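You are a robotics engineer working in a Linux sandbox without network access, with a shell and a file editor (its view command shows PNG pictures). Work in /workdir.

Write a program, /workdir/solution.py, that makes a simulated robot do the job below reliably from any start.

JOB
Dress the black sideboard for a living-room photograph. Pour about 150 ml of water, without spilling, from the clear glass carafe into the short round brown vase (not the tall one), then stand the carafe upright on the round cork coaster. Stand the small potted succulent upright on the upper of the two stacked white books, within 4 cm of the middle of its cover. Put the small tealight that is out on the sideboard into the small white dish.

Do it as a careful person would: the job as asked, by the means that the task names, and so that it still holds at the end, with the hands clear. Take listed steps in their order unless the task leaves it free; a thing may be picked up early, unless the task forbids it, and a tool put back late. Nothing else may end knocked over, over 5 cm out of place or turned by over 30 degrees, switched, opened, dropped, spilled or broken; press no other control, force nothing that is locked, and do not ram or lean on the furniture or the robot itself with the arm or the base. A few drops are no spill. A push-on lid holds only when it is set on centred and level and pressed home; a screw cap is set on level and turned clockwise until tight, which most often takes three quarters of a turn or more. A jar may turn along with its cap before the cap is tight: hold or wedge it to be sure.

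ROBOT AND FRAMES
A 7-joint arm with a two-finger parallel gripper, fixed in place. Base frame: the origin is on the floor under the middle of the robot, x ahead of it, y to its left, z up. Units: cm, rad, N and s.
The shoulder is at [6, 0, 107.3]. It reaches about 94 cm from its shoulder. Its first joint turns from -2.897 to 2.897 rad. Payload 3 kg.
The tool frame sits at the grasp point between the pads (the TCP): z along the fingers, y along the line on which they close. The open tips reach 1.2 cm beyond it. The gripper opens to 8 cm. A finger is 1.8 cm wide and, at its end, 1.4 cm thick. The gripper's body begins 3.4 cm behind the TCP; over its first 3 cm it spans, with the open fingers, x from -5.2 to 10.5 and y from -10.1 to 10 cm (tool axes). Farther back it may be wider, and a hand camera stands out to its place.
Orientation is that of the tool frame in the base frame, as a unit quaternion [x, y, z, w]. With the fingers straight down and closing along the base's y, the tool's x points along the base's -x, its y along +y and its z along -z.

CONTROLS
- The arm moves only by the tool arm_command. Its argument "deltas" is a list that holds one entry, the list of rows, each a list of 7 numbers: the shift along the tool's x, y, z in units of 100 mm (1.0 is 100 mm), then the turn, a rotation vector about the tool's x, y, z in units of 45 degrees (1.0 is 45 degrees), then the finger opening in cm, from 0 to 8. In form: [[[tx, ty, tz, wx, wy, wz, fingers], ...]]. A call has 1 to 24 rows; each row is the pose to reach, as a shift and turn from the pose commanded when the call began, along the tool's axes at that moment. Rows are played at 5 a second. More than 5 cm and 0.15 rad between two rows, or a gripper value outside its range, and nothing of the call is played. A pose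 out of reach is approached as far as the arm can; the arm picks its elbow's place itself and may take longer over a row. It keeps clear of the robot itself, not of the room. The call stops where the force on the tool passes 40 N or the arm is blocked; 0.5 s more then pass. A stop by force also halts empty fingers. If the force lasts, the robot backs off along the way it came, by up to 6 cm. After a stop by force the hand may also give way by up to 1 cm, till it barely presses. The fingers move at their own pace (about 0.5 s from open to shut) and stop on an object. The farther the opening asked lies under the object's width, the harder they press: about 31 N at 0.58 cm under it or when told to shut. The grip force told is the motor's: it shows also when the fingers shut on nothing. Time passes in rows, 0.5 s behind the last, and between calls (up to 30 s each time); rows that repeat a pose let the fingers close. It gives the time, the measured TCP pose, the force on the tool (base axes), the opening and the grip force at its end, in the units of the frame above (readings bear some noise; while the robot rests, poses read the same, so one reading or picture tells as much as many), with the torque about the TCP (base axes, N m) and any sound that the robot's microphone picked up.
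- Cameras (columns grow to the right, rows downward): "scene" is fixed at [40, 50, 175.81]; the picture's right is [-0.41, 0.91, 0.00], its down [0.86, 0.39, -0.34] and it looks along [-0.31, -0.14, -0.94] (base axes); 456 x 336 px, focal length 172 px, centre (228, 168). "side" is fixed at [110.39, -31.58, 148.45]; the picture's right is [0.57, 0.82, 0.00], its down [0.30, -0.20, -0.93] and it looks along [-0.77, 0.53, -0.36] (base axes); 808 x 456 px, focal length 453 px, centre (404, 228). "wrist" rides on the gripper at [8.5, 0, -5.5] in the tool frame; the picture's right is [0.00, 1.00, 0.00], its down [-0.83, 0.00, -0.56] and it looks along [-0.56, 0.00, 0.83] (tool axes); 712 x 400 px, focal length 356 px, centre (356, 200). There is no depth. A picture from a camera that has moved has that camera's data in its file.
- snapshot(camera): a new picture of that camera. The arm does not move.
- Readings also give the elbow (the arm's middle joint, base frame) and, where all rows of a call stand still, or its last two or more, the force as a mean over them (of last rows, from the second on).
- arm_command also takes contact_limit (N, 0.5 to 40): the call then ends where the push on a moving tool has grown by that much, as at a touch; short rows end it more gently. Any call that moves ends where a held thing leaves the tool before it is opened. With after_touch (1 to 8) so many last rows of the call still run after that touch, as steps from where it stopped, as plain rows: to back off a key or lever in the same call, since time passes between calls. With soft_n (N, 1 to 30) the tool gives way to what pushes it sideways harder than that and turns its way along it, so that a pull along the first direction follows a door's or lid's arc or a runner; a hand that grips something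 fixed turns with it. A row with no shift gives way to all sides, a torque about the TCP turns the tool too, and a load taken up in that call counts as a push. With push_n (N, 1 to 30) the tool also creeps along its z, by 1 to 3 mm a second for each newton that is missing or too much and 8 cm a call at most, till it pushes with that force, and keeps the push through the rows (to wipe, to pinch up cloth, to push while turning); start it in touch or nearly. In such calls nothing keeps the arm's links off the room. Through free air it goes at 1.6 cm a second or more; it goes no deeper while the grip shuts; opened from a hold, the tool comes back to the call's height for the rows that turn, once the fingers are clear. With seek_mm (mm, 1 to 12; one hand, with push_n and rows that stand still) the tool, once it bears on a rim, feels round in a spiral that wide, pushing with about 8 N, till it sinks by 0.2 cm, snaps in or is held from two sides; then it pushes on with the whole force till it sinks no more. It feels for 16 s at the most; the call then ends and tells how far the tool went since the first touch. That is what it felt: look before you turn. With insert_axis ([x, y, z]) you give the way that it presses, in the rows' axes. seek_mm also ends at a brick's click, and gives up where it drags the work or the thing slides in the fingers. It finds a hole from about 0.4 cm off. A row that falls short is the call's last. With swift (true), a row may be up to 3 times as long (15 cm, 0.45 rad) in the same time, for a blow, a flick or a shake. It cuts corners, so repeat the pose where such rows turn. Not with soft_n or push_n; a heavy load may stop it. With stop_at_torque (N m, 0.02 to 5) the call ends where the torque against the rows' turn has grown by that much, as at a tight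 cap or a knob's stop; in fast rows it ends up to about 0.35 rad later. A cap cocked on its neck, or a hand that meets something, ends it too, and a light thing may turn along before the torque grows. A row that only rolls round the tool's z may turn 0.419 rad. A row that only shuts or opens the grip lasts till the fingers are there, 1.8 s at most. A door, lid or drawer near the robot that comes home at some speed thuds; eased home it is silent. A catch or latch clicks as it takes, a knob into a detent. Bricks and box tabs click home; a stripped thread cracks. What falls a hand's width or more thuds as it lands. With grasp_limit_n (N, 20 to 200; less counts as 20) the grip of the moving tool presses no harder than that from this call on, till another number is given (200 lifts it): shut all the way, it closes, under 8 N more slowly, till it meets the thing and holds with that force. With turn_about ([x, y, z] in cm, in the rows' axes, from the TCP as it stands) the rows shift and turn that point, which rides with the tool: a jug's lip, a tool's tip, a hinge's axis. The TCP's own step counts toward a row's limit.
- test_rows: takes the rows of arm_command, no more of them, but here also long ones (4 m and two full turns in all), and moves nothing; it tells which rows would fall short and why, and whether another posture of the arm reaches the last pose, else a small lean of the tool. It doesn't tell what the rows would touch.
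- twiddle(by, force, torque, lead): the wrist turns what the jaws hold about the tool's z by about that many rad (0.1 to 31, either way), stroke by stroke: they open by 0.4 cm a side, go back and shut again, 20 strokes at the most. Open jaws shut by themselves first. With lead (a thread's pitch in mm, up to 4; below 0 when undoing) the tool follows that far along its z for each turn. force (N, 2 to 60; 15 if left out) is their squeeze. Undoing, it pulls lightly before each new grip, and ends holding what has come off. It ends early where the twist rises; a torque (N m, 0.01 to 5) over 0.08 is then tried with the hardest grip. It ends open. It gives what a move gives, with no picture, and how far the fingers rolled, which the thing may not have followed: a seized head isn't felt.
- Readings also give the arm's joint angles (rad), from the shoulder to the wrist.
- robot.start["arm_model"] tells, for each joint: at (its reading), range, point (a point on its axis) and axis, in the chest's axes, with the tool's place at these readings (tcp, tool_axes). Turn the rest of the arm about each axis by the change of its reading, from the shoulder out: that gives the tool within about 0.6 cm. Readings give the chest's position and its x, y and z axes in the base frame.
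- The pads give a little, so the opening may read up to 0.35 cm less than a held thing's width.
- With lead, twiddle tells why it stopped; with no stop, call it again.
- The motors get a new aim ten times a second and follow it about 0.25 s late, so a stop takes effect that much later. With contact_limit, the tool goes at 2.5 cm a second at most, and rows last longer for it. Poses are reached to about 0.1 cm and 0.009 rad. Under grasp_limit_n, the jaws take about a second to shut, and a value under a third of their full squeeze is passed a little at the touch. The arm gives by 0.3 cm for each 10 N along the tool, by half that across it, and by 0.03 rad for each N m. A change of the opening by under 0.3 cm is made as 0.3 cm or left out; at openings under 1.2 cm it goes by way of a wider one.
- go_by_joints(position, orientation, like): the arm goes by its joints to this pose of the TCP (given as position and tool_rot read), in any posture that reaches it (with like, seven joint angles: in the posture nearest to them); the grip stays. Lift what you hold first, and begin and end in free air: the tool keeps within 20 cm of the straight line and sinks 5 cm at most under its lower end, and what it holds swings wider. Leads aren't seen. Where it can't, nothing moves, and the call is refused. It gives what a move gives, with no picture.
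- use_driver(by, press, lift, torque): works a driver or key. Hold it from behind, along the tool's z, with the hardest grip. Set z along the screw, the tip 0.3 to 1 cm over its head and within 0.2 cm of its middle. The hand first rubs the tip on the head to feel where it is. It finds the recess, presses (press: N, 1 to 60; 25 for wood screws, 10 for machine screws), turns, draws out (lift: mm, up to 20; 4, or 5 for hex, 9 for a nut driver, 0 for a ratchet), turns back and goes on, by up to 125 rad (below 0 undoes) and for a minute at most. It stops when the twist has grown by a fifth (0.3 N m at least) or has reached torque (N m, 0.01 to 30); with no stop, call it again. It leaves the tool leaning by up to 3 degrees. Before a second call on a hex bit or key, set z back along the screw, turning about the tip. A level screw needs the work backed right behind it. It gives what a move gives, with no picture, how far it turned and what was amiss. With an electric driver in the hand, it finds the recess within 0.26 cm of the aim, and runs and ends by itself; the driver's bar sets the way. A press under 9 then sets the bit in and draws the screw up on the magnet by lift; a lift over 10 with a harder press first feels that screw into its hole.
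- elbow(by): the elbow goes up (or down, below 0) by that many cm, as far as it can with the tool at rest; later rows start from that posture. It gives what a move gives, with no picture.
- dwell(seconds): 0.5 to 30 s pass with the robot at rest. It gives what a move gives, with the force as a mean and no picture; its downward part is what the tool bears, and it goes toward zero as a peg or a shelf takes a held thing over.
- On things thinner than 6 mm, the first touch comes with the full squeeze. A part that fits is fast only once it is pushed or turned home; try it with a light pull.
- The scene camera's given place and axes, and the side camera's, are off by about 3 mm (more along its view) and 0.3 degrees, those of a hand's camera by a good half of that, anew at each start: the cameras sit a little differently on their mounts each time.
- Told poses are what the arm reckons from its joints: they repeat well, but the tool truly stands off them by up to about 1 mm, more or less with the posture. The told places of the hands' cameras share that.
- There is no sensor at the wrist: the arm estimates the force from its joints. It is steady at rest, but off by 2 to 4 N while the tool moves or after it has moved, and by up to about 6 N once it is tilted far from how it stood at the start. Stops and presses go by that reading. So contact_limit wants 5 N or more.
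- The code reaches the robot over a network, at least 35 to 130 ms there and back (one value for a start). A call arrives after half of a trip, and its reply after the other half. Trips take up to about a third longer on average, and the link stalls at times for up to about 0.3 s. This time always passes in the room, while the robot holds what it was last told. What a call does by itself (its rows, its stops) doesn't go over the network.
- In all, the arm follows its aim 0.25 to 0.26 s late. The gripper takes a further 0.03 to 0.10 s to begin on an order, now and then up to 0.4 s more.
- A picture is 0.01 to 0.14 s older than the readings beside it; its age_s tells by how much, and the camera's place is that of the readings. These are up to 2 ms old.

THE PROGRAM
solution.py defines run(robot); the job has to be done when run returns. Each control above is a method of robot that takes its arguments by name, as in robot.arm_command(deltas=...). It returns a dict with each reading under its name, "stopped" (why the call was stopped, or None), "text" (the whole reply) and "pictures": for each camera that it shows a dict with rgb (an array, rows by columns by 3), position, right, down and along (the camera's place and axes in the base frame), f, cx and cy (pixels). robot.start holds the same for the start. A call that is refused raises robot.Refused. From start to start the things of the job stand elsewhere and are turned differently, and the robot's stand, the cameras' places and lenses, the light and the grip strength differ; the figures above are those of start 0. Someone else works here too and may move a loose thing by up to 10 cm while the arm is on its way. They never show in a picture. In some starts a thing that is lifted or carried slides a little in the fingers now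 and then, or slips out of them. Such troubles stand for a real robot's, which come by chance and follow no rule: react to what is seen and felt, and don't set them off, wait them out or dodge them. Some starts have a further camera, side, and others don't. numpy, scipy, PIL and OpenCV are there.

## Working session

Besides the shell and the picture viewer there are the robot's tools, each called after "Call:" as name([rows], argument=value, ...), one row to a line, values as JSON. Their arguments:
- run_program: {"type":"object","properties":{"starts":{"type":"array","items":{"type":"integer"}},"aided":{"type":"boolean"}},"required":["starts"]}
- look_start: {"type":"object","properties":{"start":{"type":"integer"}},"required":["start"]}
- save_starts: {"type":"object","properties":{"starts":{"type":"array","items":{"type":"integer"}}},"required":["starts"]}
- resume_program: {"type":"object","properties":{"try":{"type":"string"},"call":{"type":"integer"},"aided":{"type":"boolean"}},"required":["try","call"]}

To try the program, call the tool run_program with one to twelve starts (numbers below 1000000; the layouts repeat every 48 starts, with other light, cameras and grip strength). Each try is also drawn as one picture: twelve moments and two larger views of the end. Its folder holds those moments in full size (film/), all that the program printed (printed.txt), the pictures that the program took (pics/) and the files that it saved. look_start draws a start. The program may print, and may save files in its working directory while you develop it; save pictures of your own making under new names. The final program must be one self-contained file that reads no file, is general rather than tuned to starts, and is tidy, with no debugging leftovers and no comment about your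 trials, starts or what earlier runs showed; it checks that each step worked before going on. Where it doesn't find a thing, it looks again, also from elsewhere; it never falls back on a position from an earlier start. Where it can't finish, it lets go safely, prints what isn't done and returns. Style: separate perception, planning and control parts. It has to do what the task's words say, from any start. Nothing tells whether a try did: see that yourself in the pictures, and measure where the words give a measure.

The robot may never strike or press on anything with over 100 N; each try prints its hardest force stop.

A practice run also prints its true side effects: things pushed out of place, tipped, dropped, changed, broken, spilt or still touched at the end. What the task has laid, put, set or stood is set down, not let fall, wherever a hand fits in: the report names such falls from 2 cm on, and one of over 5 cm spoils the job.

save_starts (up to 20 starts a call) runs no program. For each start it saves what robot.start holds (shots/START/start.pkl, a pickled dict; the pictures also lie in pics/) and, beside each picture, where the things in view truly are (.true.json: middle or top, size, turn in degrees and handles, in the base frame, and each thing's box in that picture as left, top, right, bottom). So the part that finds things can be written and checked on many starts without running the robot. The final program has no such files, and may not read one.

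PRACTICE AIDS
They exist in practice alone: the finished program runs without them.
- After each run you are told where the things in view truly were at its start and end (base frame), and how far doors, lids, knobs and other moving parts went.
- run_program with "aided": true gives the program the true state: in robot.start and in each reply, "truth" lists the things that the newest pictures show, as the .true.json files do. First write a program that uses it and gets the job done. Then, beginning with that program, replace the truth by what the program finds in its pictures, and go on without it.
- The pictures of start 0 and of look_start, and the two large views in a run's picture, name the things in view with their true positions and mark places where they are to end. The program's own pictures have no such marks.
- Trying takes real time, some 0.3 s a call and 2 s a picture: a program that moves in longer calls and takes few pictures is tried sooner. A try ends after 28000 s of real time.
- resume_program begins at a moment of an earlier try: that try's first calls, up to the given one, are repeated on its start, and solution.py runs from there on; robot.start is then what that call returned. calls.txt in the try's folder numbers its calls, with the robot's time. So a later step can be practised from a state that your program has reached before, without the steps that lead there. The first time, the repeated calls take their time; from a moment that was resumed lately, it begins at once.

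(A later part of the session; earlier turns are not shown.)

```bash
cd /workdir && cat src/d_ctrl.py
```

```text
# ======================================================================================
# Control
# ======================================================================================

WATER, NEAR_ENOUGH = 150.0, 6.0              # ml to pour, and a lack that is not worth a further tilt
STEADY, SLOW, GENTLE, CREEP = 13, 7, 2.2, 1  # speeds of the tool
TOUCH = 6.0                                  # the force that counts as a touch
MOST_STEPS = 24                              # for one errand, with all repeats


@dataclass(frozen=True)
class Errand:
    """A thing that has to be set on its support."""
    name: str
    leeway: float     # how far off the middle it may be aimed
    tolerance: float  # how far off the middle it may end
    squeeze: float    # the hardest grip that it gets

    @property
    def support(self):
        return GOES_ON[self.name]


ERRANDS = (Errand("carafe", 0.4, 1.8, 200), Errand("succulent", 1.5, 3.0, 20), Errand("tealight", 0.8, 3.0, 20))


class Setback(Exception):
    """A step did not go as planned; it may be tried again."""


class Dropped(Setback):
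    """The held thing has left the fingers."""


class Arm:
    """The arm and its gripper, driven by poses in the base frame."""

    def __init__(self, robot):
        self.robot, self.kinematics = robot, Kinematics(robot.start)
        self.opening = OPEN  # as commanded
        self.grip = None     # on the thing that is held
        self.read(robot.start)

    @property
    def key(self):
        return self.grip.key_at(*self.pose)

    @property
    def load_loops(self):
        position, frame = self.pose
        return [position + self.grip.in_tool(loop) @ frame.T for loop in SHAPES[self.grip.name].loops]

    def read(self, reply):
        self.pose = np.array(reply["position"], float), Rotation.from_quat(reply["tool_rot"]).as_matrix()
        self.joints = np.array(reply["joint angles"], float)
        self.width, self.time = reply["width"], reply["time_s"]

    def call(self, control, **arguments):
        reply = control(**arguments)
        self.read(reply)
        if self.grip and self.width < 0.5 * HELD_WIDTHS[self.grip.name][0]:
            raise Dropped(f"the {self.grip.name} slipped out of the fingers")
        return reply

    def go(self, posture):
        """Go by the joints; whether the posture was reached."""
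        position, frame = self.kinematics.chain(posture)[:2]
        try:
            reply = self.call(self.robot.go_by_joints, position=position[0].tolist(), like=posture.tolist(),
                              orientation=Rotation.from_matrix(frame[0]).as_quat().tolist())
        except self.robot.Refused:
            return False
        if reply["stopped"]:
            raise Setback("the arm was stopped on its way")
        return np.abs(self.joints - posture).max() < 0.25

    def is_at(self, posture):
        """Whether the tool is where the posture has it; the arm may have put its elbow a little differently."""
        return np.linalg.norm(self.kinematics.chain(posture)[0] - self.pose[0]) < 1.5 \
            and np.abs(self.joints - posture).max() < 0.55

    def play(self, positions, frames, **options):
        """One call through the poses; whether it got to the last one."""
        position, frame = self.pose
        rows = np.column_stack([(positions - position) @ frame / 10, rotvec_of(frame.T @ frames) / (np.pi / 4),
                                np.full(len(positions), self.opening)])
        if self.call(self.robot.arm_command, deltas=[rows.tolist()], **options)["stopped"]:
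            self.wait(0.5)
            return False
        return np.linalg.norm(self.pose[0] - positions[-1]) < 1.5 \
            and np.linalg.norm(rotvec_of(self.pose[1].T @ frames[-1])) < 0.08

    def legs(self, grip, keys, speed):
        positions, frames = grip.poses(np.atleast_2d(keys))
        return legs(np.vstack([self.pose[0], positions]), np.vstack([self.pose[1][None], frames]), speed)

    def follow(self, grip, keys, speed, at_stops=None):
        for leg in self.legs(grip, keys, speed):
            if not self.play(*leg):
                raise Setback("the arm was stopped on its way")
            if at_stops:
                at_stops()

    def feel(self, grip, key, speed):
        """Go slowly towards a key and stop at a touch; the distance that is left."""
        for leg in self.legs(grip, key, speed):
            if not self.play(*leg, contact_limit=TOUCH):
                break
        return np.linalg.norm(grip.poses(key)[0] - self.pose[0])

    def fingers(self, opening, **options):
        self.opening = opening
        self.call(self.robot.arm_command, deltas=[[[0.0] * 6 + [float(opening)]] * 4], **options)

    def wait(self, seconds):
        return self.call(self.robot.dwell, seconds=seconds)

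    def weigh(self):
        """A moment and the mean force on the tool then."""
        force = self.wait(0.5)["mean force"]
        return self.time - 0.25, force

    def let_go(self):
        """Open the fingers a little, if they are shut."""
        grip, self.grip = self.grip, None
        if not self.opening:
            self.fingers(min(max(self.width, HELD_WIDTHS[grip.name][0] if grip else 4.4) + 1.0, OPEN))

    def shift(self, by, speed):
        self.follow(Grip("hand", *self.pose), np.r_[by, 0, 0], speed)

    def draw_back(self):
        self.let_go()
        self.shift(-3 * self.pose[1][:, 2], GENTLE)
        self.shift(-5 * self.pose[1][:, 2], SLOW)


class Scene:
    """Where things stand, kept up to date from the cameras."""

    def __init__(self, arm):
        self.arm, self.board = arm, None
        self.things = {}    # by name, each where it was last seen or left
        self.known = set()  # names of those that were found there at the last look for them
        self.camera_shift = wrist_camera_shift(arm.robot.start["pictures"]["wrist"])

    @property
    def standing(self):
        return [thing for thing in self.things.values() if not self.arm.grip or thing.name != self.arm.grip.name]

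    def view(self, camera):
        """A new picture, without the parts of it that the robot and its load hide."""
        arm = self.arm
        picture = arm.robot.snapshot(camera=camera)["pictures"][camera]
        if camera == "wrist":
            view = View(picture, self.camera_shift, arm.width)
        else:
            view = View(picture)
            centres, radii = arm.kinematics.balls(arm.joints)
            view.cover_balls(centres[0], radii)
            view.cover_balls(*carried(np.vstack([HAND_BALLS, finger_balls(arm.width)]), *arm.pose))
        if arm.grip:
            loops = arm.load_loops
            for pair in zip(loops, loops[1:]):
                view.cover(np.vstack(pair))
        if self.board:
            view.balance(self.board)
        return view

    def views(self):
        return [self.view("wrist"), self.view("scene")]

    def record(self, name, found, views):
        self.known.discard(name)
        if not found:
            return None
        self.known.add(name)
        self.things[name] = align_with_leaves(found, views) if name == "succulent" else found
        return self.things[name]

    def search(self, name, views):
        """Look for a thing all over the sideboard."""
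        return self.record(name, find_anywhere(name, views, self.board, self.standing), views)

    def shown_whole(self, name, views):
        """Whether a thing has been found, and one of the wrist camera's views shows nearly all of it."""
        finder = Finder(name, [view for view in views if view.on_wrist], self.standing)
        return name in self.known and finder.visibility(self.things[name]) > 0.88

    def locate(self, guess, view, radius=12):
        """Look for a thing around a place."""
        return self.record(guess.name, find_near(guess, [view], self.board, self.standing, radius), [view])

    def watch(self, views, but=None):
        """Check that everything in view is still in its place."""
        moved = []
        for thing in self.standing:
            new = thing.name != but and find_moved(thing, views, self.board, self.standing)
            if new:
                moved.append(self.record(thing.name, new, views).name)
        if moved:
            raise Setback(f"the {' and the '.join(moved)} moved")

    def confirm(self, planned, views):
        """A thing's exact place, provided that everything still is where a plan expects it."""
        thing = self.locate(planned, views[0])
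        if not thing or np.linalg.norm(thing.foot - planned.foot) > 1.5:
            raise Setback(f"the {planned.name} is not where it was")
        self.watch(views, but=planned.name)
        return thing

    def drift(self, name, view):
        """How far off its recorded place a close picture shows a round thing; zero if it is not seen well."""
        thing = self.things[name]
        fit = Finder(name, [view], self.standing).refine(thing, 1.2, 0.06)
        if fit.quality > 0.5:
            self.things[name] = fit
        return self.things[name].foot - thing.foot

    def in_place(self, errand):
        if not self.known >= {errand.name, errand.support}:
            return False
        return np.linalg.norm((self.things[errand.name].foot - self.things[errand.support].foot)[:2]) < errand.tolerance


class Dresser:
    """Does the job step by step and checks each step."""

    def __init__(self, robot):
        self.random = np.random.default_rng(0)
        self.arm = Arm(robot)
        self.scene = Scene(self.arm)
        self.poured = 0.0
        self.emptied = False  # whether the carafe has been tilted all the way
        self.fallen = set()   # names of things that slipped out; they are taken again even if they fell into place

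    def planner(self, headroom=0.0):
        return Planner(self.arm.kinematics, Room(self.scene.board, self.scene.standing, headroom), self.random)

    @property
    def here(self):
        return Route(self.arm.grip, self.arm.joints, self.arm.joints, self.arm.key)

    # ----- looking round

    def travel(self, planner, goal):
        """Take the empty hand to a posture, with a look at each stop; whether there was a way."""
        for _ in range(5):
            for posture in planner.travel(self.arm.joints, goal) or planner.detour(self.arm.joints, goal):
                on_course = self.arm.go(posture)
                self.scene.watch(self.scene.views())
                if not on_course:
                    break
            if self.arm.is_at(goal):
                return True
        return False

    def survey(self):
        """Sweep round high above the sideboard and find it and all that is on it."""
        scene, views = self.scene, []
        for offset in np.radians([0, -22, -66]):
            views.append(scene.view("scene"))
            for direction in sorted(SURVEY_BEARINGS, reverse=bool(self.arm.joints[0] > SURVEY_BEARINGS.mean())):
                self.arm.go(overlook(self.arm.kinematics, direction + offset))
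                views.append(scene.view("wrist"))
            scene.board = find_board(views)
            if scene.board:
                break
        else:
            raise Setback("the sideboard was not found")
        for view in views:
            view.balance(scene.board)
        for name in SHAPES:
            scene.search(name, views)
        for name in SHAPES:
            if not scene.shown_whole(name, views) and not self.attempt(self.seek, name):
                self.attempt(self.seek, name)

    def look_at(self, point, name):
        """Bring the wrist camera to bear on a point, keeping above all that has not been found yet."""
        missing = SHAPES.keys() - self.scene.things
        planner = self.planner(headroom=max((SHAPES[other].height for other in missing), default=0.0))
        return any(self.travel(planner, posture) for posture in planner.viewpoints(point, self.arm.joints, name)[:3])

    def seek(self, name):
        """Go and look for a thing: where it was last, from two sides; on its support; then all along the sideboard."""
        scene = self.scene
        guesses = [scene.things[name]] * 2 if name in scene.things else []
        if guesses and GOES_ON.get(name) in scene.things:
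            guesses.append(Thing(name, scene.things[GOES_ON[name]].seat))
        for guess in guesses:
            if self.look_at(guess.foot + guess.shape.height / 2 * UP, name) \
                    and scene.locate(guess, scene.view("wrist"), 18):
                return True
        return any(self.look_at(scene.board.place(np.array([along, 0, 0])), name)
                   and scene.search(name, [scene.view("wrist")])
                   for along in np.linspace(1, -1, 5) * (BOARD_HALF[0] - 15))

    # ----- taking, carrying and setting down

    def take(self, errand):
        arm, planner, planned = self.arm, self.planner(), self.scene.things[errand.name]
        route = planner.handle(planned, arm.joints, lambda routes: self.onward(planner, routes, errand))
        if not route or not self.travel(planner, route.first):
            self.scene.known -= {errand.name, *self.needs(errand)}
            self.fallen.discard(errand.name)
            raise Setback(f"there is no free way to the {errand.name}")
        grip, grasp = route.grip, route.stages["take"][-1]
        arm.fingers(grip.opening)

        def aim():
            thing = self.scene.confirm(planned, self.scene.views())
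            twist = wrap(thing.yaw - grasp[3], np.pi / 4) if errand.name == "succulent" else 0
            return np.r_[thing.foot, grasp[3] + twist, 0]

        arm.follow(grip, grip.backed_off(aim(), 6), STEADY)
        key = aim()
        if arm.feel(grip, grip.backed_off(key, 3), GENTLE) > 0.5:
            raise Setback(f"the fingers met something short of the {errand.name}")
        self.close_on(grip, self.aim_at_neck(key) if errand.name == "carafe" else aim(), errand.squeeze)
        self.fallen.discard(errand.name)

    def neck_offset(self, pose):
        """How far the carafe's neck is from between the fingers at a pose, judged by its rim; or None."""
        slide = rim_slide(self.scene.view("wrist"), *pose, CARAFE_GRIP, self.random)
        return slide and pose[1] @ CARAFE_GRIP.slid(*slide).in_tool(CARAFE_GRIP.point)

    def aim_at_neck(self, key):
        offset = self.neck_offset(CARAFE_GRIP.poses(key))
        if offset is None or np.linalg.norm(offset) > 1.5:
            self.scene.known.discard("carafe")
            raise Setback("the carafe is not where it was")
        return shifted(key, offset)

    def close_on(self, grip, key, squeeze):
        arm = self.arm
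        self.scene.known.discard(grip.name)
        left = arm.feel(grip, key, 0.8 * GENTLE)
        if left > 0.5 and grip.name == "succulent":
            # A finger has come down on the rosette's base; a light squeeze higher up centres the plant.
            arm.follow(grip, grip.backed_off(key, left + 0.2), GENTLE)
            self.scene.confirm(self.scene.things[grip.name], self.scene.views())
            self.scene.known.discard(grip.name)
            arm.fingers(0, grasp_limit_n=squeeze)
            arm.fingers(grip.opening)
            left = arm.feel(grip, key, CREEP)
        if left > 0.5:
            raise Setback(f"the fingers met something short of the {grip.name}")
        arm.fingers(0, grasp_limit_n=squeeze)
        narrowest, widest = HELD_WIDTHS[grip.name]
        if not narrowest < arm.width < widest:
            raise Setback(f"the grip on the {grip.name} is not sound")
        arm.grip = grip

    def look_past_load(self):
        """A new wrist view; a carafe that has slid in the fingers is allowed for from now on."""
        arm, view = self.arm, self.scene.view("wrist")
        slide = arm.grip.name == "carafe" and rim_slide(view, *arm.pose, CARAFE_GRIP, self.random)
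        if slide:
            arm.grip = CARAFE_GRIP.slid(*slide)
        return view

    def fit_to_pour(self):
        return self.arm.width < HELD_WIDTHS["carafe"][1] \
            and np.linalg.norm(self.arm.grip.point - CARAFE_GRIP.point) < 1.3

    def carry(self, way, look):
        """Rise, swing across and sink along a way, with a look at each stop."""
        def check():
            self.scene.watch([look(), self.scene.view("scene")])

        for keys, speed in ((way[:3], SLOW), (way[3:-3], STEADY), (way[-3:], SLOW)):
            if np.abs(keys[:, :3] - self.arm.key[:3]).max() > 0.5 or speed == STEADY:
                self.arm.follow(self.arm.grip, keys, speed, check)

    def put(self, way, end, support):
        arm = self.arm
        self.carry(way, self.look_past_load)
        if support in ("coaster", "dish"):  # of the books, too few edges show past the load to fix their place
            end = shifted(end, self.scene.drift(support, self.scene.view("wrist")))
        if arm.feel(arm.grip, arm.grip.raised(end, 1.5), GENTLE) < 0.5:
            arm.feel(arm.grip, shifted(end, (0.1 if support == "dish" else -1.5) * UP), CREEP)
        if support == "dish":
            arm.shift(0.35 * UP, CREEP)  # room for the fingers to open inside the dish's sloping wall
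        if arm.key[2] < end[2] - 1.3:
            self.scene.known.discard(support)
            raise Setback(f"nothing bears the {arm.grip.name}")
        self.release()

    def let_go(self):
        """Open the fingers and note where they leave their load."""
        name, key = self.arm.grip.name, self.arm.key
        self.scene.things[name] = Thing(name, seated(name, key[None, :3], self.scene.standing)[0], key[3])
        self.arm.let_go()

    def release(self):
        """Leave the load. The carafe's neck nearly fills the open fingers, so they are centred on its waist first."""
        arm, name = self.arm, self.arm.grip.name
        self.let_go()
        for _ in range(4 if name == "carafe" else 0):
            offset, fingers = self.neck_offset(arm.pose), arm.pose[1][:, 2]
            if offset is None or np.linalg.norm(np.cross(offset * [1, 1, 0.5], fingers)) < 0.25:
                break
            arm.shift(offset - (offset @ fingers) * fingers, GENTLE)
        arm.draw_back()

    # ----- pouring

    def pour(self, way, yaw, side):
        arm, vase = self.arm, self.scene.things["vase"]
        upright, looking, _ = pour_stations(vase, yaw, side)

        def check_grip():
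            if not self.fit_to_pour():
                raise Setback("the carafe slid in the fingers")

        def look():
            view = self.look_past_load()
            check_grip()
            return view

        def look_at_mouth():
            check_grip()
            view = self.scene.view("wrist")
            if not mouth_in_view(vase, view):
                raise Setback("the vase's mouth is not under the carafe's lip")
            return view

        self.carry(way, look)
        arm.follow(arm.grip, spread((upright, looking), (8,)), STEADY)
        vase = self.scene.confirm(vase, [look(), self.scene.view("scene")])
        ready = pour_stations(vase, yaw, side)[-1]
        arm.follow(arm.grip, spread((looking, ready), (6,)), SLOW)
        try:
            look()
            self.measure_out(lambda tilt: pour_key(vase, yaw, side, tilt), look_at_mouth)
        finally:
            arm.follow(arm.grip, np.vstack([ready, spread((ready, looking, upright), (6, 8))]), STEADY)

    def measure_out(self, key_for, look):
        """Tilt step by step, weighing and looking between the steps, till enough has run out; then tilt back."""
        arm, tilt, before = self.arm, READY_TILT, self.poured
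        arm.follow(arm.grip, key_for(tilt), SLOW)
        gauge, wanted = PourGauge(arm.time, np.degrees(abs(arm.key[4])), self.random), WATER - before
        try:
            while not self.emptied:
                gauge.weighed(*arm.weigh())
                self.poured = before + gauge.poured(0.9)
                if gauge.samples == 1:
                    view = look()
                elif gauge.poured(1.4) > wanted - NEAR_ENOUGH * gauge.settled():
                    break
                elif gauge.samples == 2:
                    gauge.watched(stream_in_view(arm.load_loops[-1], view, self.scene.view("wrist")))
                elif gauge.settled():
                    coming = gauge.poured(np.inf)
                    tilt += np.radians(tilt_step(gauge.degrees, gauge.per_degree, coming, wanted - coming))
                    arm.follow(arm.grip, key_for(tilt), STEADY)
                    gauge.tilted(arm.time, np.degrees(abs(arm.key[4])))
                    self.emptied = tilt > LAST_TILT
        finally:
            arm.follow(arm.grip, [key_for(angle) for angle in np.linspace(tilt, READY_TILT, 5)[1:]], 1.6 * STEADY)
            arm.wait(1.0)

    # ----- the job

    def wants_water(self, errand):
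        return errand.name == "carafe" and self.poured < 0.88 * WATER and not self.emptied

    def done(self, errand):
        return self.scene.in_place(errand) and not self.wants_water(errand) and errand.name not in self.fallen

    def needs(self, errand):
        return [errand.support] + ["vase"] * int(self.wants_water(errand))

    def onward(self, planner, routes, errand):
        """The routes continued through all that is left to do with the thing in hand."""
        if self.wants_water(errand):
            routes = planner.pour(routes, self.scene.things["vase"])
        return planner.put(routes, self.scene.things[errand.support].seat, errand.support, errand.leeway)

    def go_on_with_load(self, errand):
        """Pour or set down; where that cannot be done, the thing is set aside, to be taken anew."""
        ready = self.scene.known.issuperset(self.needs(errand)) and (not self.wants_water(errand) or self.fit_to_pour())
        routes = self.onward(self.planner(), [self.here], errand) if ready else []
        if not routes:
            self.set_aside()
        elif self.wants_water(errand):
            self.pour(*routes[0].stages["pour"])
        else:
            self.put(*routes[0].stages["put"])

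    def set_aside(self):
        routes = self.planner().put_anywhere(self.here)
        if not routes:
            raise Setback(f"there is no free way for the {self.arm.grip.name}")
        self.put(*routes[0].stages["put"])

    def advance(self, errand):
        """Do the step that comes next."""
        missing = [name for name in self.needs(errand) + [errand.name] if name not in self.scene.known]
        if self.arm.grip:
            self.go_on_with_load(errand)
        elif not missing:
            self.take(errand)
        elif not self.seek(missing[0]):
            raise Setback(f"the {missing[0]} was not found")

    def attempt(self, step, *arguments):
        """Do a step; whatever goes wrong in it, get the hand free again. Tells whether the step went well."""
        try:
            step(*arguments)
            return True
        except Exception as setback:
            print(f"Setback: {setback}.")
            with suppress(Setback, self.arm.robot.Refused):
                if isinstance(setback, Dropped):
                    self.fallen.add(self.arm.grip.name)
                    self.let_go()
                if not self.arm.grip and self.scene.board and self.planner().free_gap(self.arm.joints) < 3:
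                    self.arm.draw_back()
            return False

    def run_errand(self, errand):
        for _ in range(MOST_STEPS):
            if self.done(errand):
                return
            self.attempt(self.advance, errand)
        if self.arm.grip and not self.attempt(self.set_aside):
            self.attempt(self.lower_and_release)

    def lower_and_release(self):
        arm = self.arm
        if arm.grip:
            arm.feel(arm.grip, np.r_[arm.key[:2], TOP - 1, arm.key[3], 0], GENTLE)
            self.release()

    def stand_back(self):
        """Take the hand clear, and check from there that everything is still in its place."""
        direction = np.clip(bearing(self.scene.board.middle), *SURVEY_BEARINGS[[0, -1]])
        self.travel(self.planner(), overlook(self.arm.kinematics, direction))
        self.scene.watch(self.scene.views())

    def dress(self):
        if any(self.attempt(self.survey) for _ in range(2)):
            for _ in range(2):
                for errand in ERRANDS:
                    self.run_errand(errand)
                if self.attempt(self.stand_back) and not self.shortcomings():
                    break

    def shortcomings(self):
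        little = [f"only {self.poured:.0f} ml of water are poured"] if self.poured < 0.88 * WATER else []
        return little + [f"the {errand.name} is not seen on the {errand.support}"
                         for errand in ERRANDS if not self.scene.in_place(errand)]


def run(robot):
    dresser = Dresser(robot)
    dresser.dress()
    shortcomings = dresser.shortcomings()
    print("Not done: " + "; ".join(shortcomings) + "." if shortcomings
          else f"Done, with about {dresser.poured:.0f} ml poured.")
```

```bash
cd /workdir && awk '$2>225 && $2<360' runs/030_start215/calls.txt | tr '\n' ';' | cut -c1-6000; echo; ls runs/030_start215/pics | grep png | tr '\n' ' '
```

```text
233 227.0 s arm_command;234 228.0 s dwell;235 229.4 s arm_command;236 229.4 s snapshot;237 230.4 s arm_command;238 230.5 s snapshot;239 233.3 s arm_command;240 235.2 s arm_command;241 237.2 s go_by_joints;242 237.2 s snapshot;243 237.3 s snapshot;244 239.5 s go_by_joints;245 239.5 s snapshot;246 239.6 s snapshot;247 240.2 s snapshot;248 243.2 s go_by_joints;249 243.2 s snapshot;250 243.3 s snapshot;251 245.3 s arm_command;252 245.4 s snapshot;253 245.4 s snapshot;254 248.2 s arm_command;255 248.3 s snapshot;256 248.3 s snapshot;257 251.5 s arm_command;258 251.6 s snapshot;259 251.7 s snapshot;260 255.2 s arm_command;261 256.7 s arm_command;262 258.7 s arm_command;263 259.8 s dwell;264 261.6 s arm_command;265 263.3 s arm_command;266 265.9 s arm_command;267 267.8 s arm_command;268 269.6 s go_by_joints;269 269.6 s snapshot;270 269.7 s snapshot;271 272.8 s go_by_joints;272 272.9 s snapshot;273 272.9 s snapshot;274 274.9 s arm_command;275 275.0 s snapshot;276 275.0 s snapshot;277 277.9 s arm_command;278 277.9 s snapshot;279 278.0 s snapshot;280 281.2 s arm_command;281 281.3 s snapshot;282 281.4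 s snapshot;283 284.9 s arm_command;284 286.4 s arm_command;285 288.1 s arm_command;286 288.2 s snapshot;287 288.2 s snapshot;288 291.8 s arm_command;289 292.8 s dwell;290 297.6 s arm_command;291 299.3 s arm_command;292 301.9 s arm_command;293 303.8 s arm_command;294 305.6 s go_by_joints;295 305.6 s snapshot;296 305.7 s snapshot;297 306.6 s snapshot;298 308.8 s go_by_joints;299 308.9 s snapshot;300 308.9 s snapshot;301 309.8 s snapshot;302 312.0 s go_by_joints;303 312.1 s snapshot;304 312.2 s snapshot;305 312.9 s snapshot;306 316.4 s go_by_joints;307 316.4 s snapshot;308 316.5 s snapshot;309 317.1 s snapshot;310 319.5 s go_by_joints;311 319.6 s snapshot;312 319.6 s snapshot;313 320.3 s snapshot;314 322.6 s go_by_joints;315 322.7 s snapshot;316 322.7 s snapshot;317 324.8 s arm_command;318 324.9 s snapshot;319 324.9 s snapshot;320 327.9 s arm_command;321 327.9 s snapshot;322 328.2 s snapshot;323 331.4 s arm_command;324 331.5 s snapshot;325 331.5 s snapshot;326 335.1 s arm_command;327 336.7 s arm_command;328 338.4 s arm_command;329 338.6 s snapshot;330 338.7 s snapshot;331 344.2 s arm_command;332 344.3 s snapshot;333 344.4 s snapshot;334 347.3 s arm_command;335 350.3 s arm_command;336 351.4 s dwell;337 352.7 s arm_command;338 355.3 s arm_command;339 357.2 s arm_command;340 358.8 s go_by_joints;341 358.9 s snapshot;342 358.9 s snapshot;343 359.7 s snapshot;

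000_scene.png 000_side.png 000_wrist.png 001_scene.png 003_wrist.png 005_wrist.png 008_wrist.png 010_wrist.png 013_wrist.png 014_scene.png 016_wrist.png 017_scene.png 019_wrist.png 020_scene.png 022_wrist.png 023_scene.png 025_wrist.png 026_scene.png 028_wrist.png 029_scene.png 031_wrist.png 032_scene.png 034_wrist.png 035_scene.png 037_wrist.png 038_scene.png 040_wrist.png 041_scene.png 042_wrist.png 045_wrist.png 046_scene.png 048_wrist.png 049_scene.png 051_wrist.png 052_scene.png 054_wrist.png 055_scene.png 057_wrist.png 058_scene.png 060_wrist.png 066_wrist.png 067_scene.png 069_wrist.png 070_scene.png 072_wrist.png 073_scene.png 075_wrist.png 076_scene.png 078_wrist.png 082_wrist.png 084_wrist.png 089_wrist.png 091_wrist.png 095_wrist.png 098_wrist.png 102_wrist.png 104_wrist.png 109_wrist.png 111_wrist.png 115_wrist.png 118_wrist.png 122_wrist.png 124_wrist.png 129_wrist.png 131_wrist.png 135_wrist.png 138_wrist.png 142_wrist.png 144_wrist.png 149_wrist.png 151_wrist.png 155_wrist.png 157_wrist.png 162_wrist.png 164_wrist.png 168_wrist.png 170_wrist.png 175_wrist.png 177_wrist.png 181_wrist.png 183_wrist.png 192_wrist.png 194_wrist.png 201_wrist.png 203_wrist.png 213_wrist.png 215_wrist.png 228_wrist.png 230_wrist.png 242_wrist.png 249_wrist.png 250_scene.png 252_wrist.png 253_scene.png 255_wrist.png 256_scene.png 257_wrist.png 262_wrist.png 264_wrist.png 269_wrist.png 270_scene.png 272_wrist.png 273_scene.png 274_wrist.png 276_wrist.png 277_scene.png 279_wrist.png 280_scene.png 282_wrist.png 283_scene.png 285_wrist.png 286_scene.png 297_wrist.png 298_scene.png 300_wrist.png 301_scene.png 303_wrist.png 304_scene.png 306_wrist.png 307_scene.png 309_wrist.png 310_scene.png 314_wrist.png 315_scene.png 324_wrist.png 325_scene.png 326_wrist.png 328_wrist.png 329_scene.png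 330_wrist.png 332_wrist.png 333_scene.png 334_wrist.png 336_wrist.png 337_scene.png 338_wrist.png 340_wrist.png 341_scene.png 342_wrist.png 344_wrist.png 345_scene.png 347_wrist.png 348_scene.png 350_wrist.png 351_scene.png 353_wrist.png 354_scene.png 358_wrist.png 359_scene.png 361_wrist.png 362_scene.png 370_wrist.png 371_scene.png 372_wrist.png 374_wrist.png 375_scene.png 377_wrist.png 378_scene.png 380_wrist.png 381_scene.png 383_wrist.png 384_scene.png 388_wrist.png 389_scene.png 391_wrist.png 392_scene.png 393_wrist.png 401_wrist.png 402_scene.png 403_wrist.png 405_wrist.png 406_scene.png 407_wrist.png 408_scene.png 
```

```bash
cd /workdir && python3 - <<'E'
from PIL import Image, ImageDraw
d='runs/030_start215/pics/'
names=['282_wrist','285_wrist','297_wrist','309_wrist','314_wrist','324_wrist','344_wrist','347_wrist','358_wrist']
im=Image.new('RGB',(3*534,3*300))
for i,n in enumerate(names):
    p=Image.open(d+n+'.png').convert('RGB').resize((534,300)); ImageDraw.Draw(p).text((4,4),n,fill=(255,255,0)); im.paste(p,(i%3*534,i//3*300))
im.save('/tmp/m215.png')
E
cat > solution.py <<'E'
def run(robot):
    print(robot.start["stopped"])
    print(robot.start["text"])
    for _ in range(4):
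        r = robot.dwell(seconds=0.5)
        print(r["time_s"], r["width"], r["grip_force"], r["force"])
E
```

```text
(no output)
```

View /tmp/m215.png

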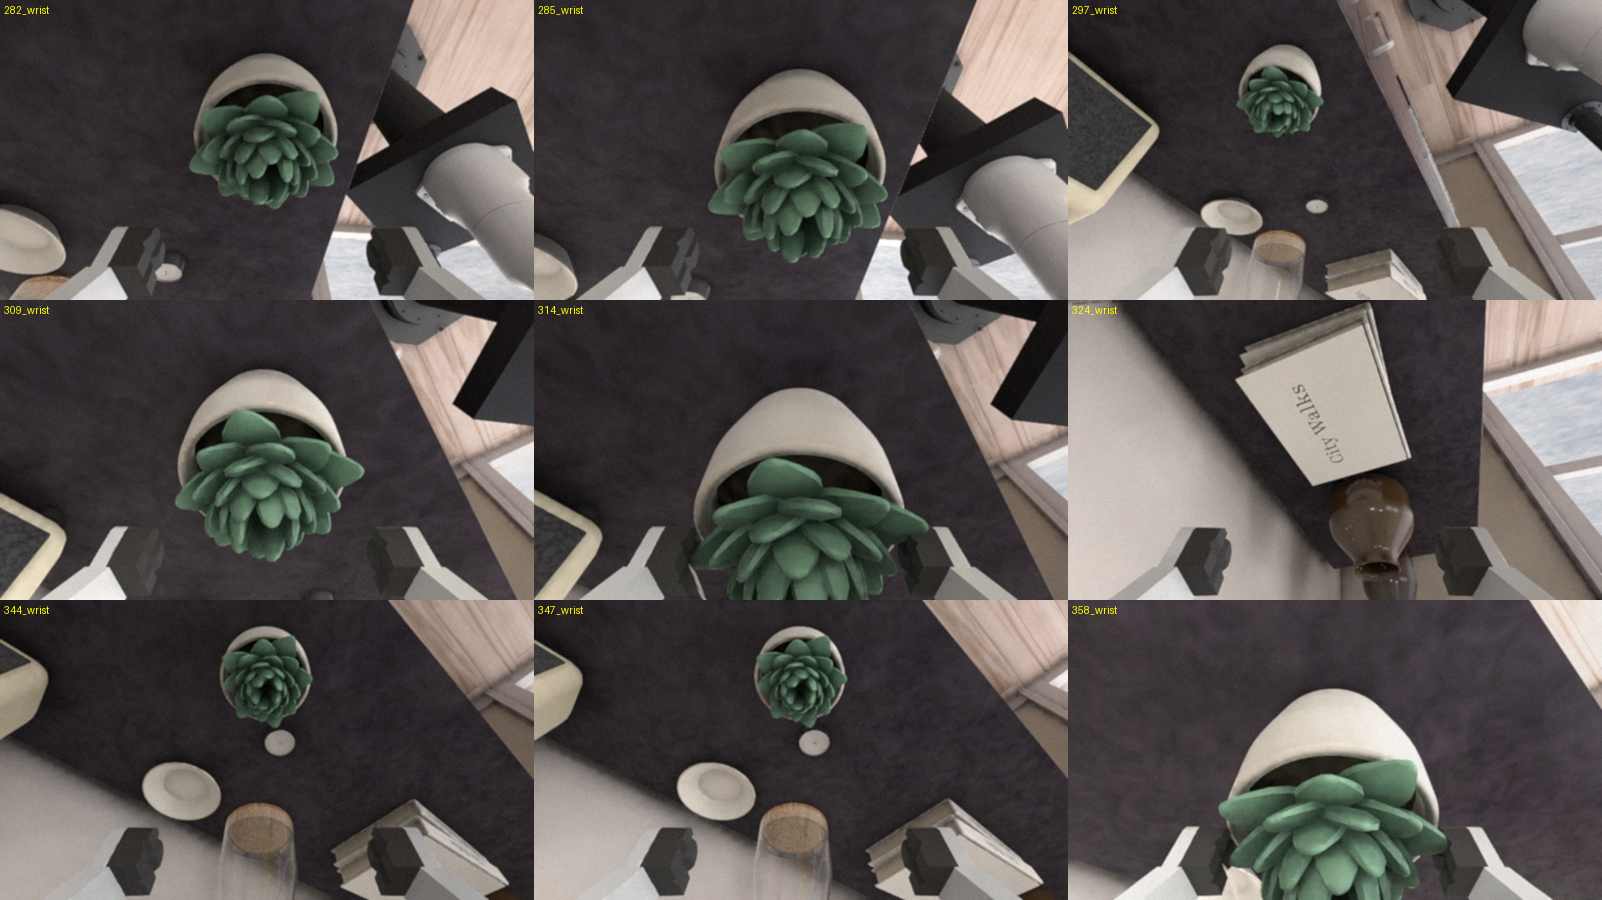

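Call:
resume_program(try="030_start215", call=262)

```text
start 215: the program ran to its end; ended at 259 s after 4 calls; force stops 0; side effects: plant is still touched; picture: runs/031_start215/film.png
truly, at the start (base frame, cm): carafe middle [31.6, 32.2, 110.8], turned 31.0 degrees; round vase middle [5.2, 80.8, 106.7], turned -31.0 degrees; coaster middle [48.4, 53.5, 98.5], turned 135.0 degrees; succulent middle [52.8, 13.6, 103.4], turned -17.0 degrees; travel guide middle [21.5, 63.9, 102.7], turned -41.0 degrees; tealight middle [44.1, 36.4, 99.0], turned -174.0 degrees; trinket dish middle [58.4, 43.3, 99.4], turned 15.0 degrees
truly, at the end (base frame, cm): carafe middle [48.3, 52.9, 111.4], turned 98.0 degrees; round vase middle [5.2, 80.8, 106.7], turned -31.0 degrees; coaster middle [48.4, 53.4, 98.5], turned 135.0 degrees; succulent middle [52.8, 13.6, 103.4], turned -18.0 degrees; travel guide middle [21.5, 63.9, 102.7], turned -41.0 degrees; tealight middle [44.1, 36.4, 99.0], turned -174.0 degrees; trinket dish middle [58.4, 43.3, 99.4], turned 15.0 degrees; radio middle [79.7, 18.9, 107.8], turned -45.0 degrees; radio volume knob middle [79.7, 11.6, 103.8], turned to 0.0 degrees (shut 0.0, open 270.0); radio tuning knob middle [83.0, 8.3, 103.8], turned to 0.0 degrees (shut 0.0, open 270.0)
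truly, parts that move: travel guide cover turns from 0 (shut) to 178 (open) degrees: -0 at the start, -0 to -0 on the way, -0 at the end; gardening book cover turns from 0 (shut) to 178 (open) degrees: -0 at the start, -0 to -0 on the way, -0 at the end; top drawer slides from 0 (shut) to 300 (open) mm: 0 at the start, 0 to 0 on the way, 0 at the end; radio volume knob turns from 0 (shut) to 270 (open) degrees: 0 at the start, 0 to 0 on the way, 0 at the end; radio tuning knob turns from 0 (shut) to 270 (open) degrees: 0 at the start, 0 to 0 on the way, 0 at the end
stopped in row 5: the held thing left the tool; the commanded pose is now the measured one
time_s: 254.4
position: [52.71, 13.56, 109.27]
tool_rot: [0.938, -0.345, -0.001, -0.004]
force: [-0.6, -1.3, -0.3]
moment: [0.03, -0.08, -0.11]
width: 6.54
grip_force: 0.1
joint angles: [1.157, -0.3, -0.817, 2.234, -0.232, 1.122, -1.972]
elbow: [9.9, -6.01, 139.2]
joints allow a turn about the tool's z of: [4.189, -2.269]
chest position: [-0.01, -0.01, 107.3]
chest axes: [[1.0, 0.0, 0.0], [0.0, 1.0, 0.0], [0.0, 0.0, 1.0]]
stopped in row 5: the held thing left the tool; the commanded pose is now the measured one
255.4 4.47 5.6 [-4.6, -4.9, 6.7]
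256.5 3.48 16.8 [-3.4, -1.0, 9.3]
257.5 3.24 17.6 [-3.6, -0.8, 11.1]
258.6 3.24 17.2 [-3.7, -0.9, 11.3]
```

Call:
resume_program(try="030_start215", call=288)

```text
start 215: the program ran to its end; ended at 294 s after 4 calls; force stops 0; side effects: none; picture: runs/032_start215/film.png
truly, at the start (base frame, cm): carafe middle [31.6, 32.2, 110.8], turned 31.0 degrees; round vase middle [5.2, 80.8, 106.7], turned -31.0 degrees; coaster middle [48.4, 53.5, 98.5], turned 135.0 degrees; succulent middle [52.8, 13.6, 103.4], turned -17.0 degrees; travel guide middle [21.5, 63.9, 102.7], turned -41.0 degrees; tealight middle [44.1, 36.4, 99.0], turned -174.0 degrees; trinket dish middle [58.4, 43.3, 99.4], turned 15.0 degrees
truly, at the end (base frame, cm): carafe middle [48.3, 52.9, 111.4], turned 98.0 degrees; round vase middle [5.2, 80.8, 106.7], turned -31.0 degrees; coaster middle [48.4, 53.4, 98.5], turned 135.0 degrees; succulent middle [55.0, 13.7, 103.4], turned -11.0 degrees; travel guide middle [21.5, 63.9, 102.7], turned -41.0 degrees; tealight middle [44.1, 36.4, 99.0], turned -174.0 degrees; trinket dish middle [58.4, 43.3, 99.4], turned 15.0 degrees; travel guide cover middle [21.7, 64.1, 104.0], turned to -0.0 degrees (shut 0.0, open 178.0); gardening book cover middle [21.7, 64.1, 101.0], turned to -0.0 degrees (shut 0.0, open 178.0); gardening book middle [21.5, 63.9, 99.7], turned -45.0 degrees
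truly, parts that move: radio volume knob turns from 0 (shut) to 270 (open) degrees: 0 at the start, 0 to 0 on the way, 0 at the end; radio tuning knob turns from 0 (shut) to 270 (open) degrees: 0 at the start, 0 to 0 on the way, 0 at the end; travel guide cover turns from 0 (shut) to 178 (open) degrees: -0 at the start, -0 to -0 on the way, -0 at the end; gardening book cover turns from 0 (shut) to 178 (open) degrees: -0 at the start, -0 to -0 on the way, -0 at the end
None
time_s: 289.4
position: [37.99, 36.41, 113.6]
tool_rot: [0.975, -0.221, 0.002, 0.0]
force: [-0.3, -0.4, 0.7]
moment: [-0.05, -0.09, 0.04]
width: 0.0
grip_force: 32.9
joint angles: [0.949, -0.232, -0.091, 2.159, -0.026, 1.215, -1.826]
elbow: [7.0, 0.19, 139.9]
joints allow a turn about the tool's z of: [4.014, -1.92]
chest position: [-0.01, -0.01, 107.3]
chest axes: [[1.0, 0.0, 0.0], [0.0, 1.0, 0.0], [0.0, 0.0, 1.0]]
290.5 0.0 33.0 [-0.3, -0.4, 0.8]
291.5 0.0 33.8 [-0.3, -0.5, 0.6]
292.6 0.0 32.8 [-0.4, -0.4, 0.6]
293.6 0.0 33.5 [-0.4, -0.5, 0.7]
```

```bash
cd /workdir && cp v/final_v4.py solution.py && grep -n "HELD_WIDTHS" src/*.py | head; grep -n -B3 -A12 "^HELD_WIDTHS" src/*.py; echo; grep -A1 -H "stopped on its way" runs/*/printed.txt | cut -c1-170 | tail -40; echo; grep -l "left the tool" runs/*/* 2>/dev/null | head -20
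```

```text
src/c_plan.py:24:HELD_WIDTHS = {"carafe": (6.3, 7.4), "succulent": (7.4, 7.87), "tealight": (3.2, 4.1)}  # openings of a sound grip
src/c_plan.py:219:        return np.vstack([balls, finger_balls(HELD_WIDTHS[self.name][1])])
src/d_ctrl.py:63:        if self.grip and self.width < 0.5 * HELD_WIDTHS[self.grip.name][0]:
src/d_ctrl.py:129:            self.fingers(min(max(self.width, HELD_WIDTHS[grip.name][0] if grip else 4.4) + 1.0, OPEN))
src/d_ctrl.py:352:        narrowest, widest = HELD_WIDTHS[grip.name]
src/d_ctrl.py:366:        return self.arm.width < HELD_WIDTHS["carafe"][1] \
src/c_plan.py-21-STRAIGHT_ELBOW = 0.5     # reading of the fourth joint at full stretch
src/c_plan.py-22-TURN_RADIUS = 32.0       # a turn of one radian takes as long as a shift by this much
src/c_plan.py-23-
src/c_plan.py:24:HELD_WIDTHS = {"carafe": (6.3, 7.4), "succulent": (7.4, 7.87), "tealight": (3.2, 4.1)}  # openings of a sound grip
src/c_plan.py-25-LOOK_TILT, READY_TILT, LAST_TILT = np.radians([58, 70, 102])
src/c_plan.py-26-SURVEY_BEARINGS = np.radians([-40, 3, 47, 90])
src/c_plan.py-27-
src/c_plan.py-28-
src/c_plan.py-29-class Kinematics:
src/c_plan.py-30-    """The arm's geometry, for many postures at once."""
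src/c_plan.py-31-
src/c_plan.py-32-    def __init__(self, start):
src/c_plan.py-33-        model, chest = start["arm_model"], np.array(start["chest position"], float)
src/c_plan.py-34-        self.reference = np.array(model["at"])
src/c_plan.py-35-        self.axes, self.points = unit(model["axis"]), np.array(model["point"]) + chest
src/c_plan.py-36-        self.low, self.high = np.array(model["range"]).T

runs/024_start144/printed.txt:338s ! take: the arm was stopped on its way
runs/024_start144/printed.txt:Setback: the arm was stopped on its way.
runs/024_start144/printed.txt-338s > put
--
runs/024_start144/printed.txt:618s ! take: the arm was stopped on its way
runs/024_start144/printed.txt:Setback: the arm was stopped on its way.
runs/024_start144/printed.txt-618s > put
--
runs/024_start144/printed.txt:                                                                                                                                            
--
runs/024_start147/printed.txt:495s ! take: the arm was stopped on its way
runs/024_start147/printed.txt:Setback: the arm was stopped on its way.
runs/024_start147/printed.txt-495s > put
--
runs/024_start147/printed.txt:                                                                                                                                            
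--
runs/024_start148/printed.txt:293s ! take: the arm was stopped on its way
runs/024_start148/printed.txt:Setback: the arm was stopped on its way.
runs/024_start148/printed.txt-293s > put
--
runs/024_start148/printed.txt:                                                                                                                                            
--
runs/025_start138/printed.txt:Setback: the arm was stopped on its way.
runs/025_start138/printed.txt-Setback: the succulent slipped out of the fingers.
--
runs/030_start215/printed.txt:Setback: the arm was stopped on its way.
runs/030_start215/printed.txt-Setback: the succulent slipped out of the fingers.
--
runs/030_start215/printed.txt:Setback: the arm was stopped on its way.
runs/030_start215/printed.txt-Setback: the succulent slipped out of the fingers.
--
runs/030_start222/printed.txt:Setback: the arm was stopped on its way.
runs/030_start222/printed.txt-Setback: the succulent slipped out of the fingers.

runs/004_start25/printed.txt
runs/014_start60/printed.txt
runs/015_start62/printed.txt
runs/016_start61/printed.txt
runs/017_start99/printed.txt
runs/018_start121/printed.txt
runs/019_start125/printed.txt
runs/022_start144/printed.txt
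runs/022_start145/printed.txt
runs/022_start147/printed.txt
runs/023_start144/printed.txt
runs/023_start147/printed.txt
runs/023_start148/printed.txt
runs/024_start144/printed.txt
runs/024_start147/printed.txt
runs/024_start148/printed.txt
runs/031_start215/printed.txt
```

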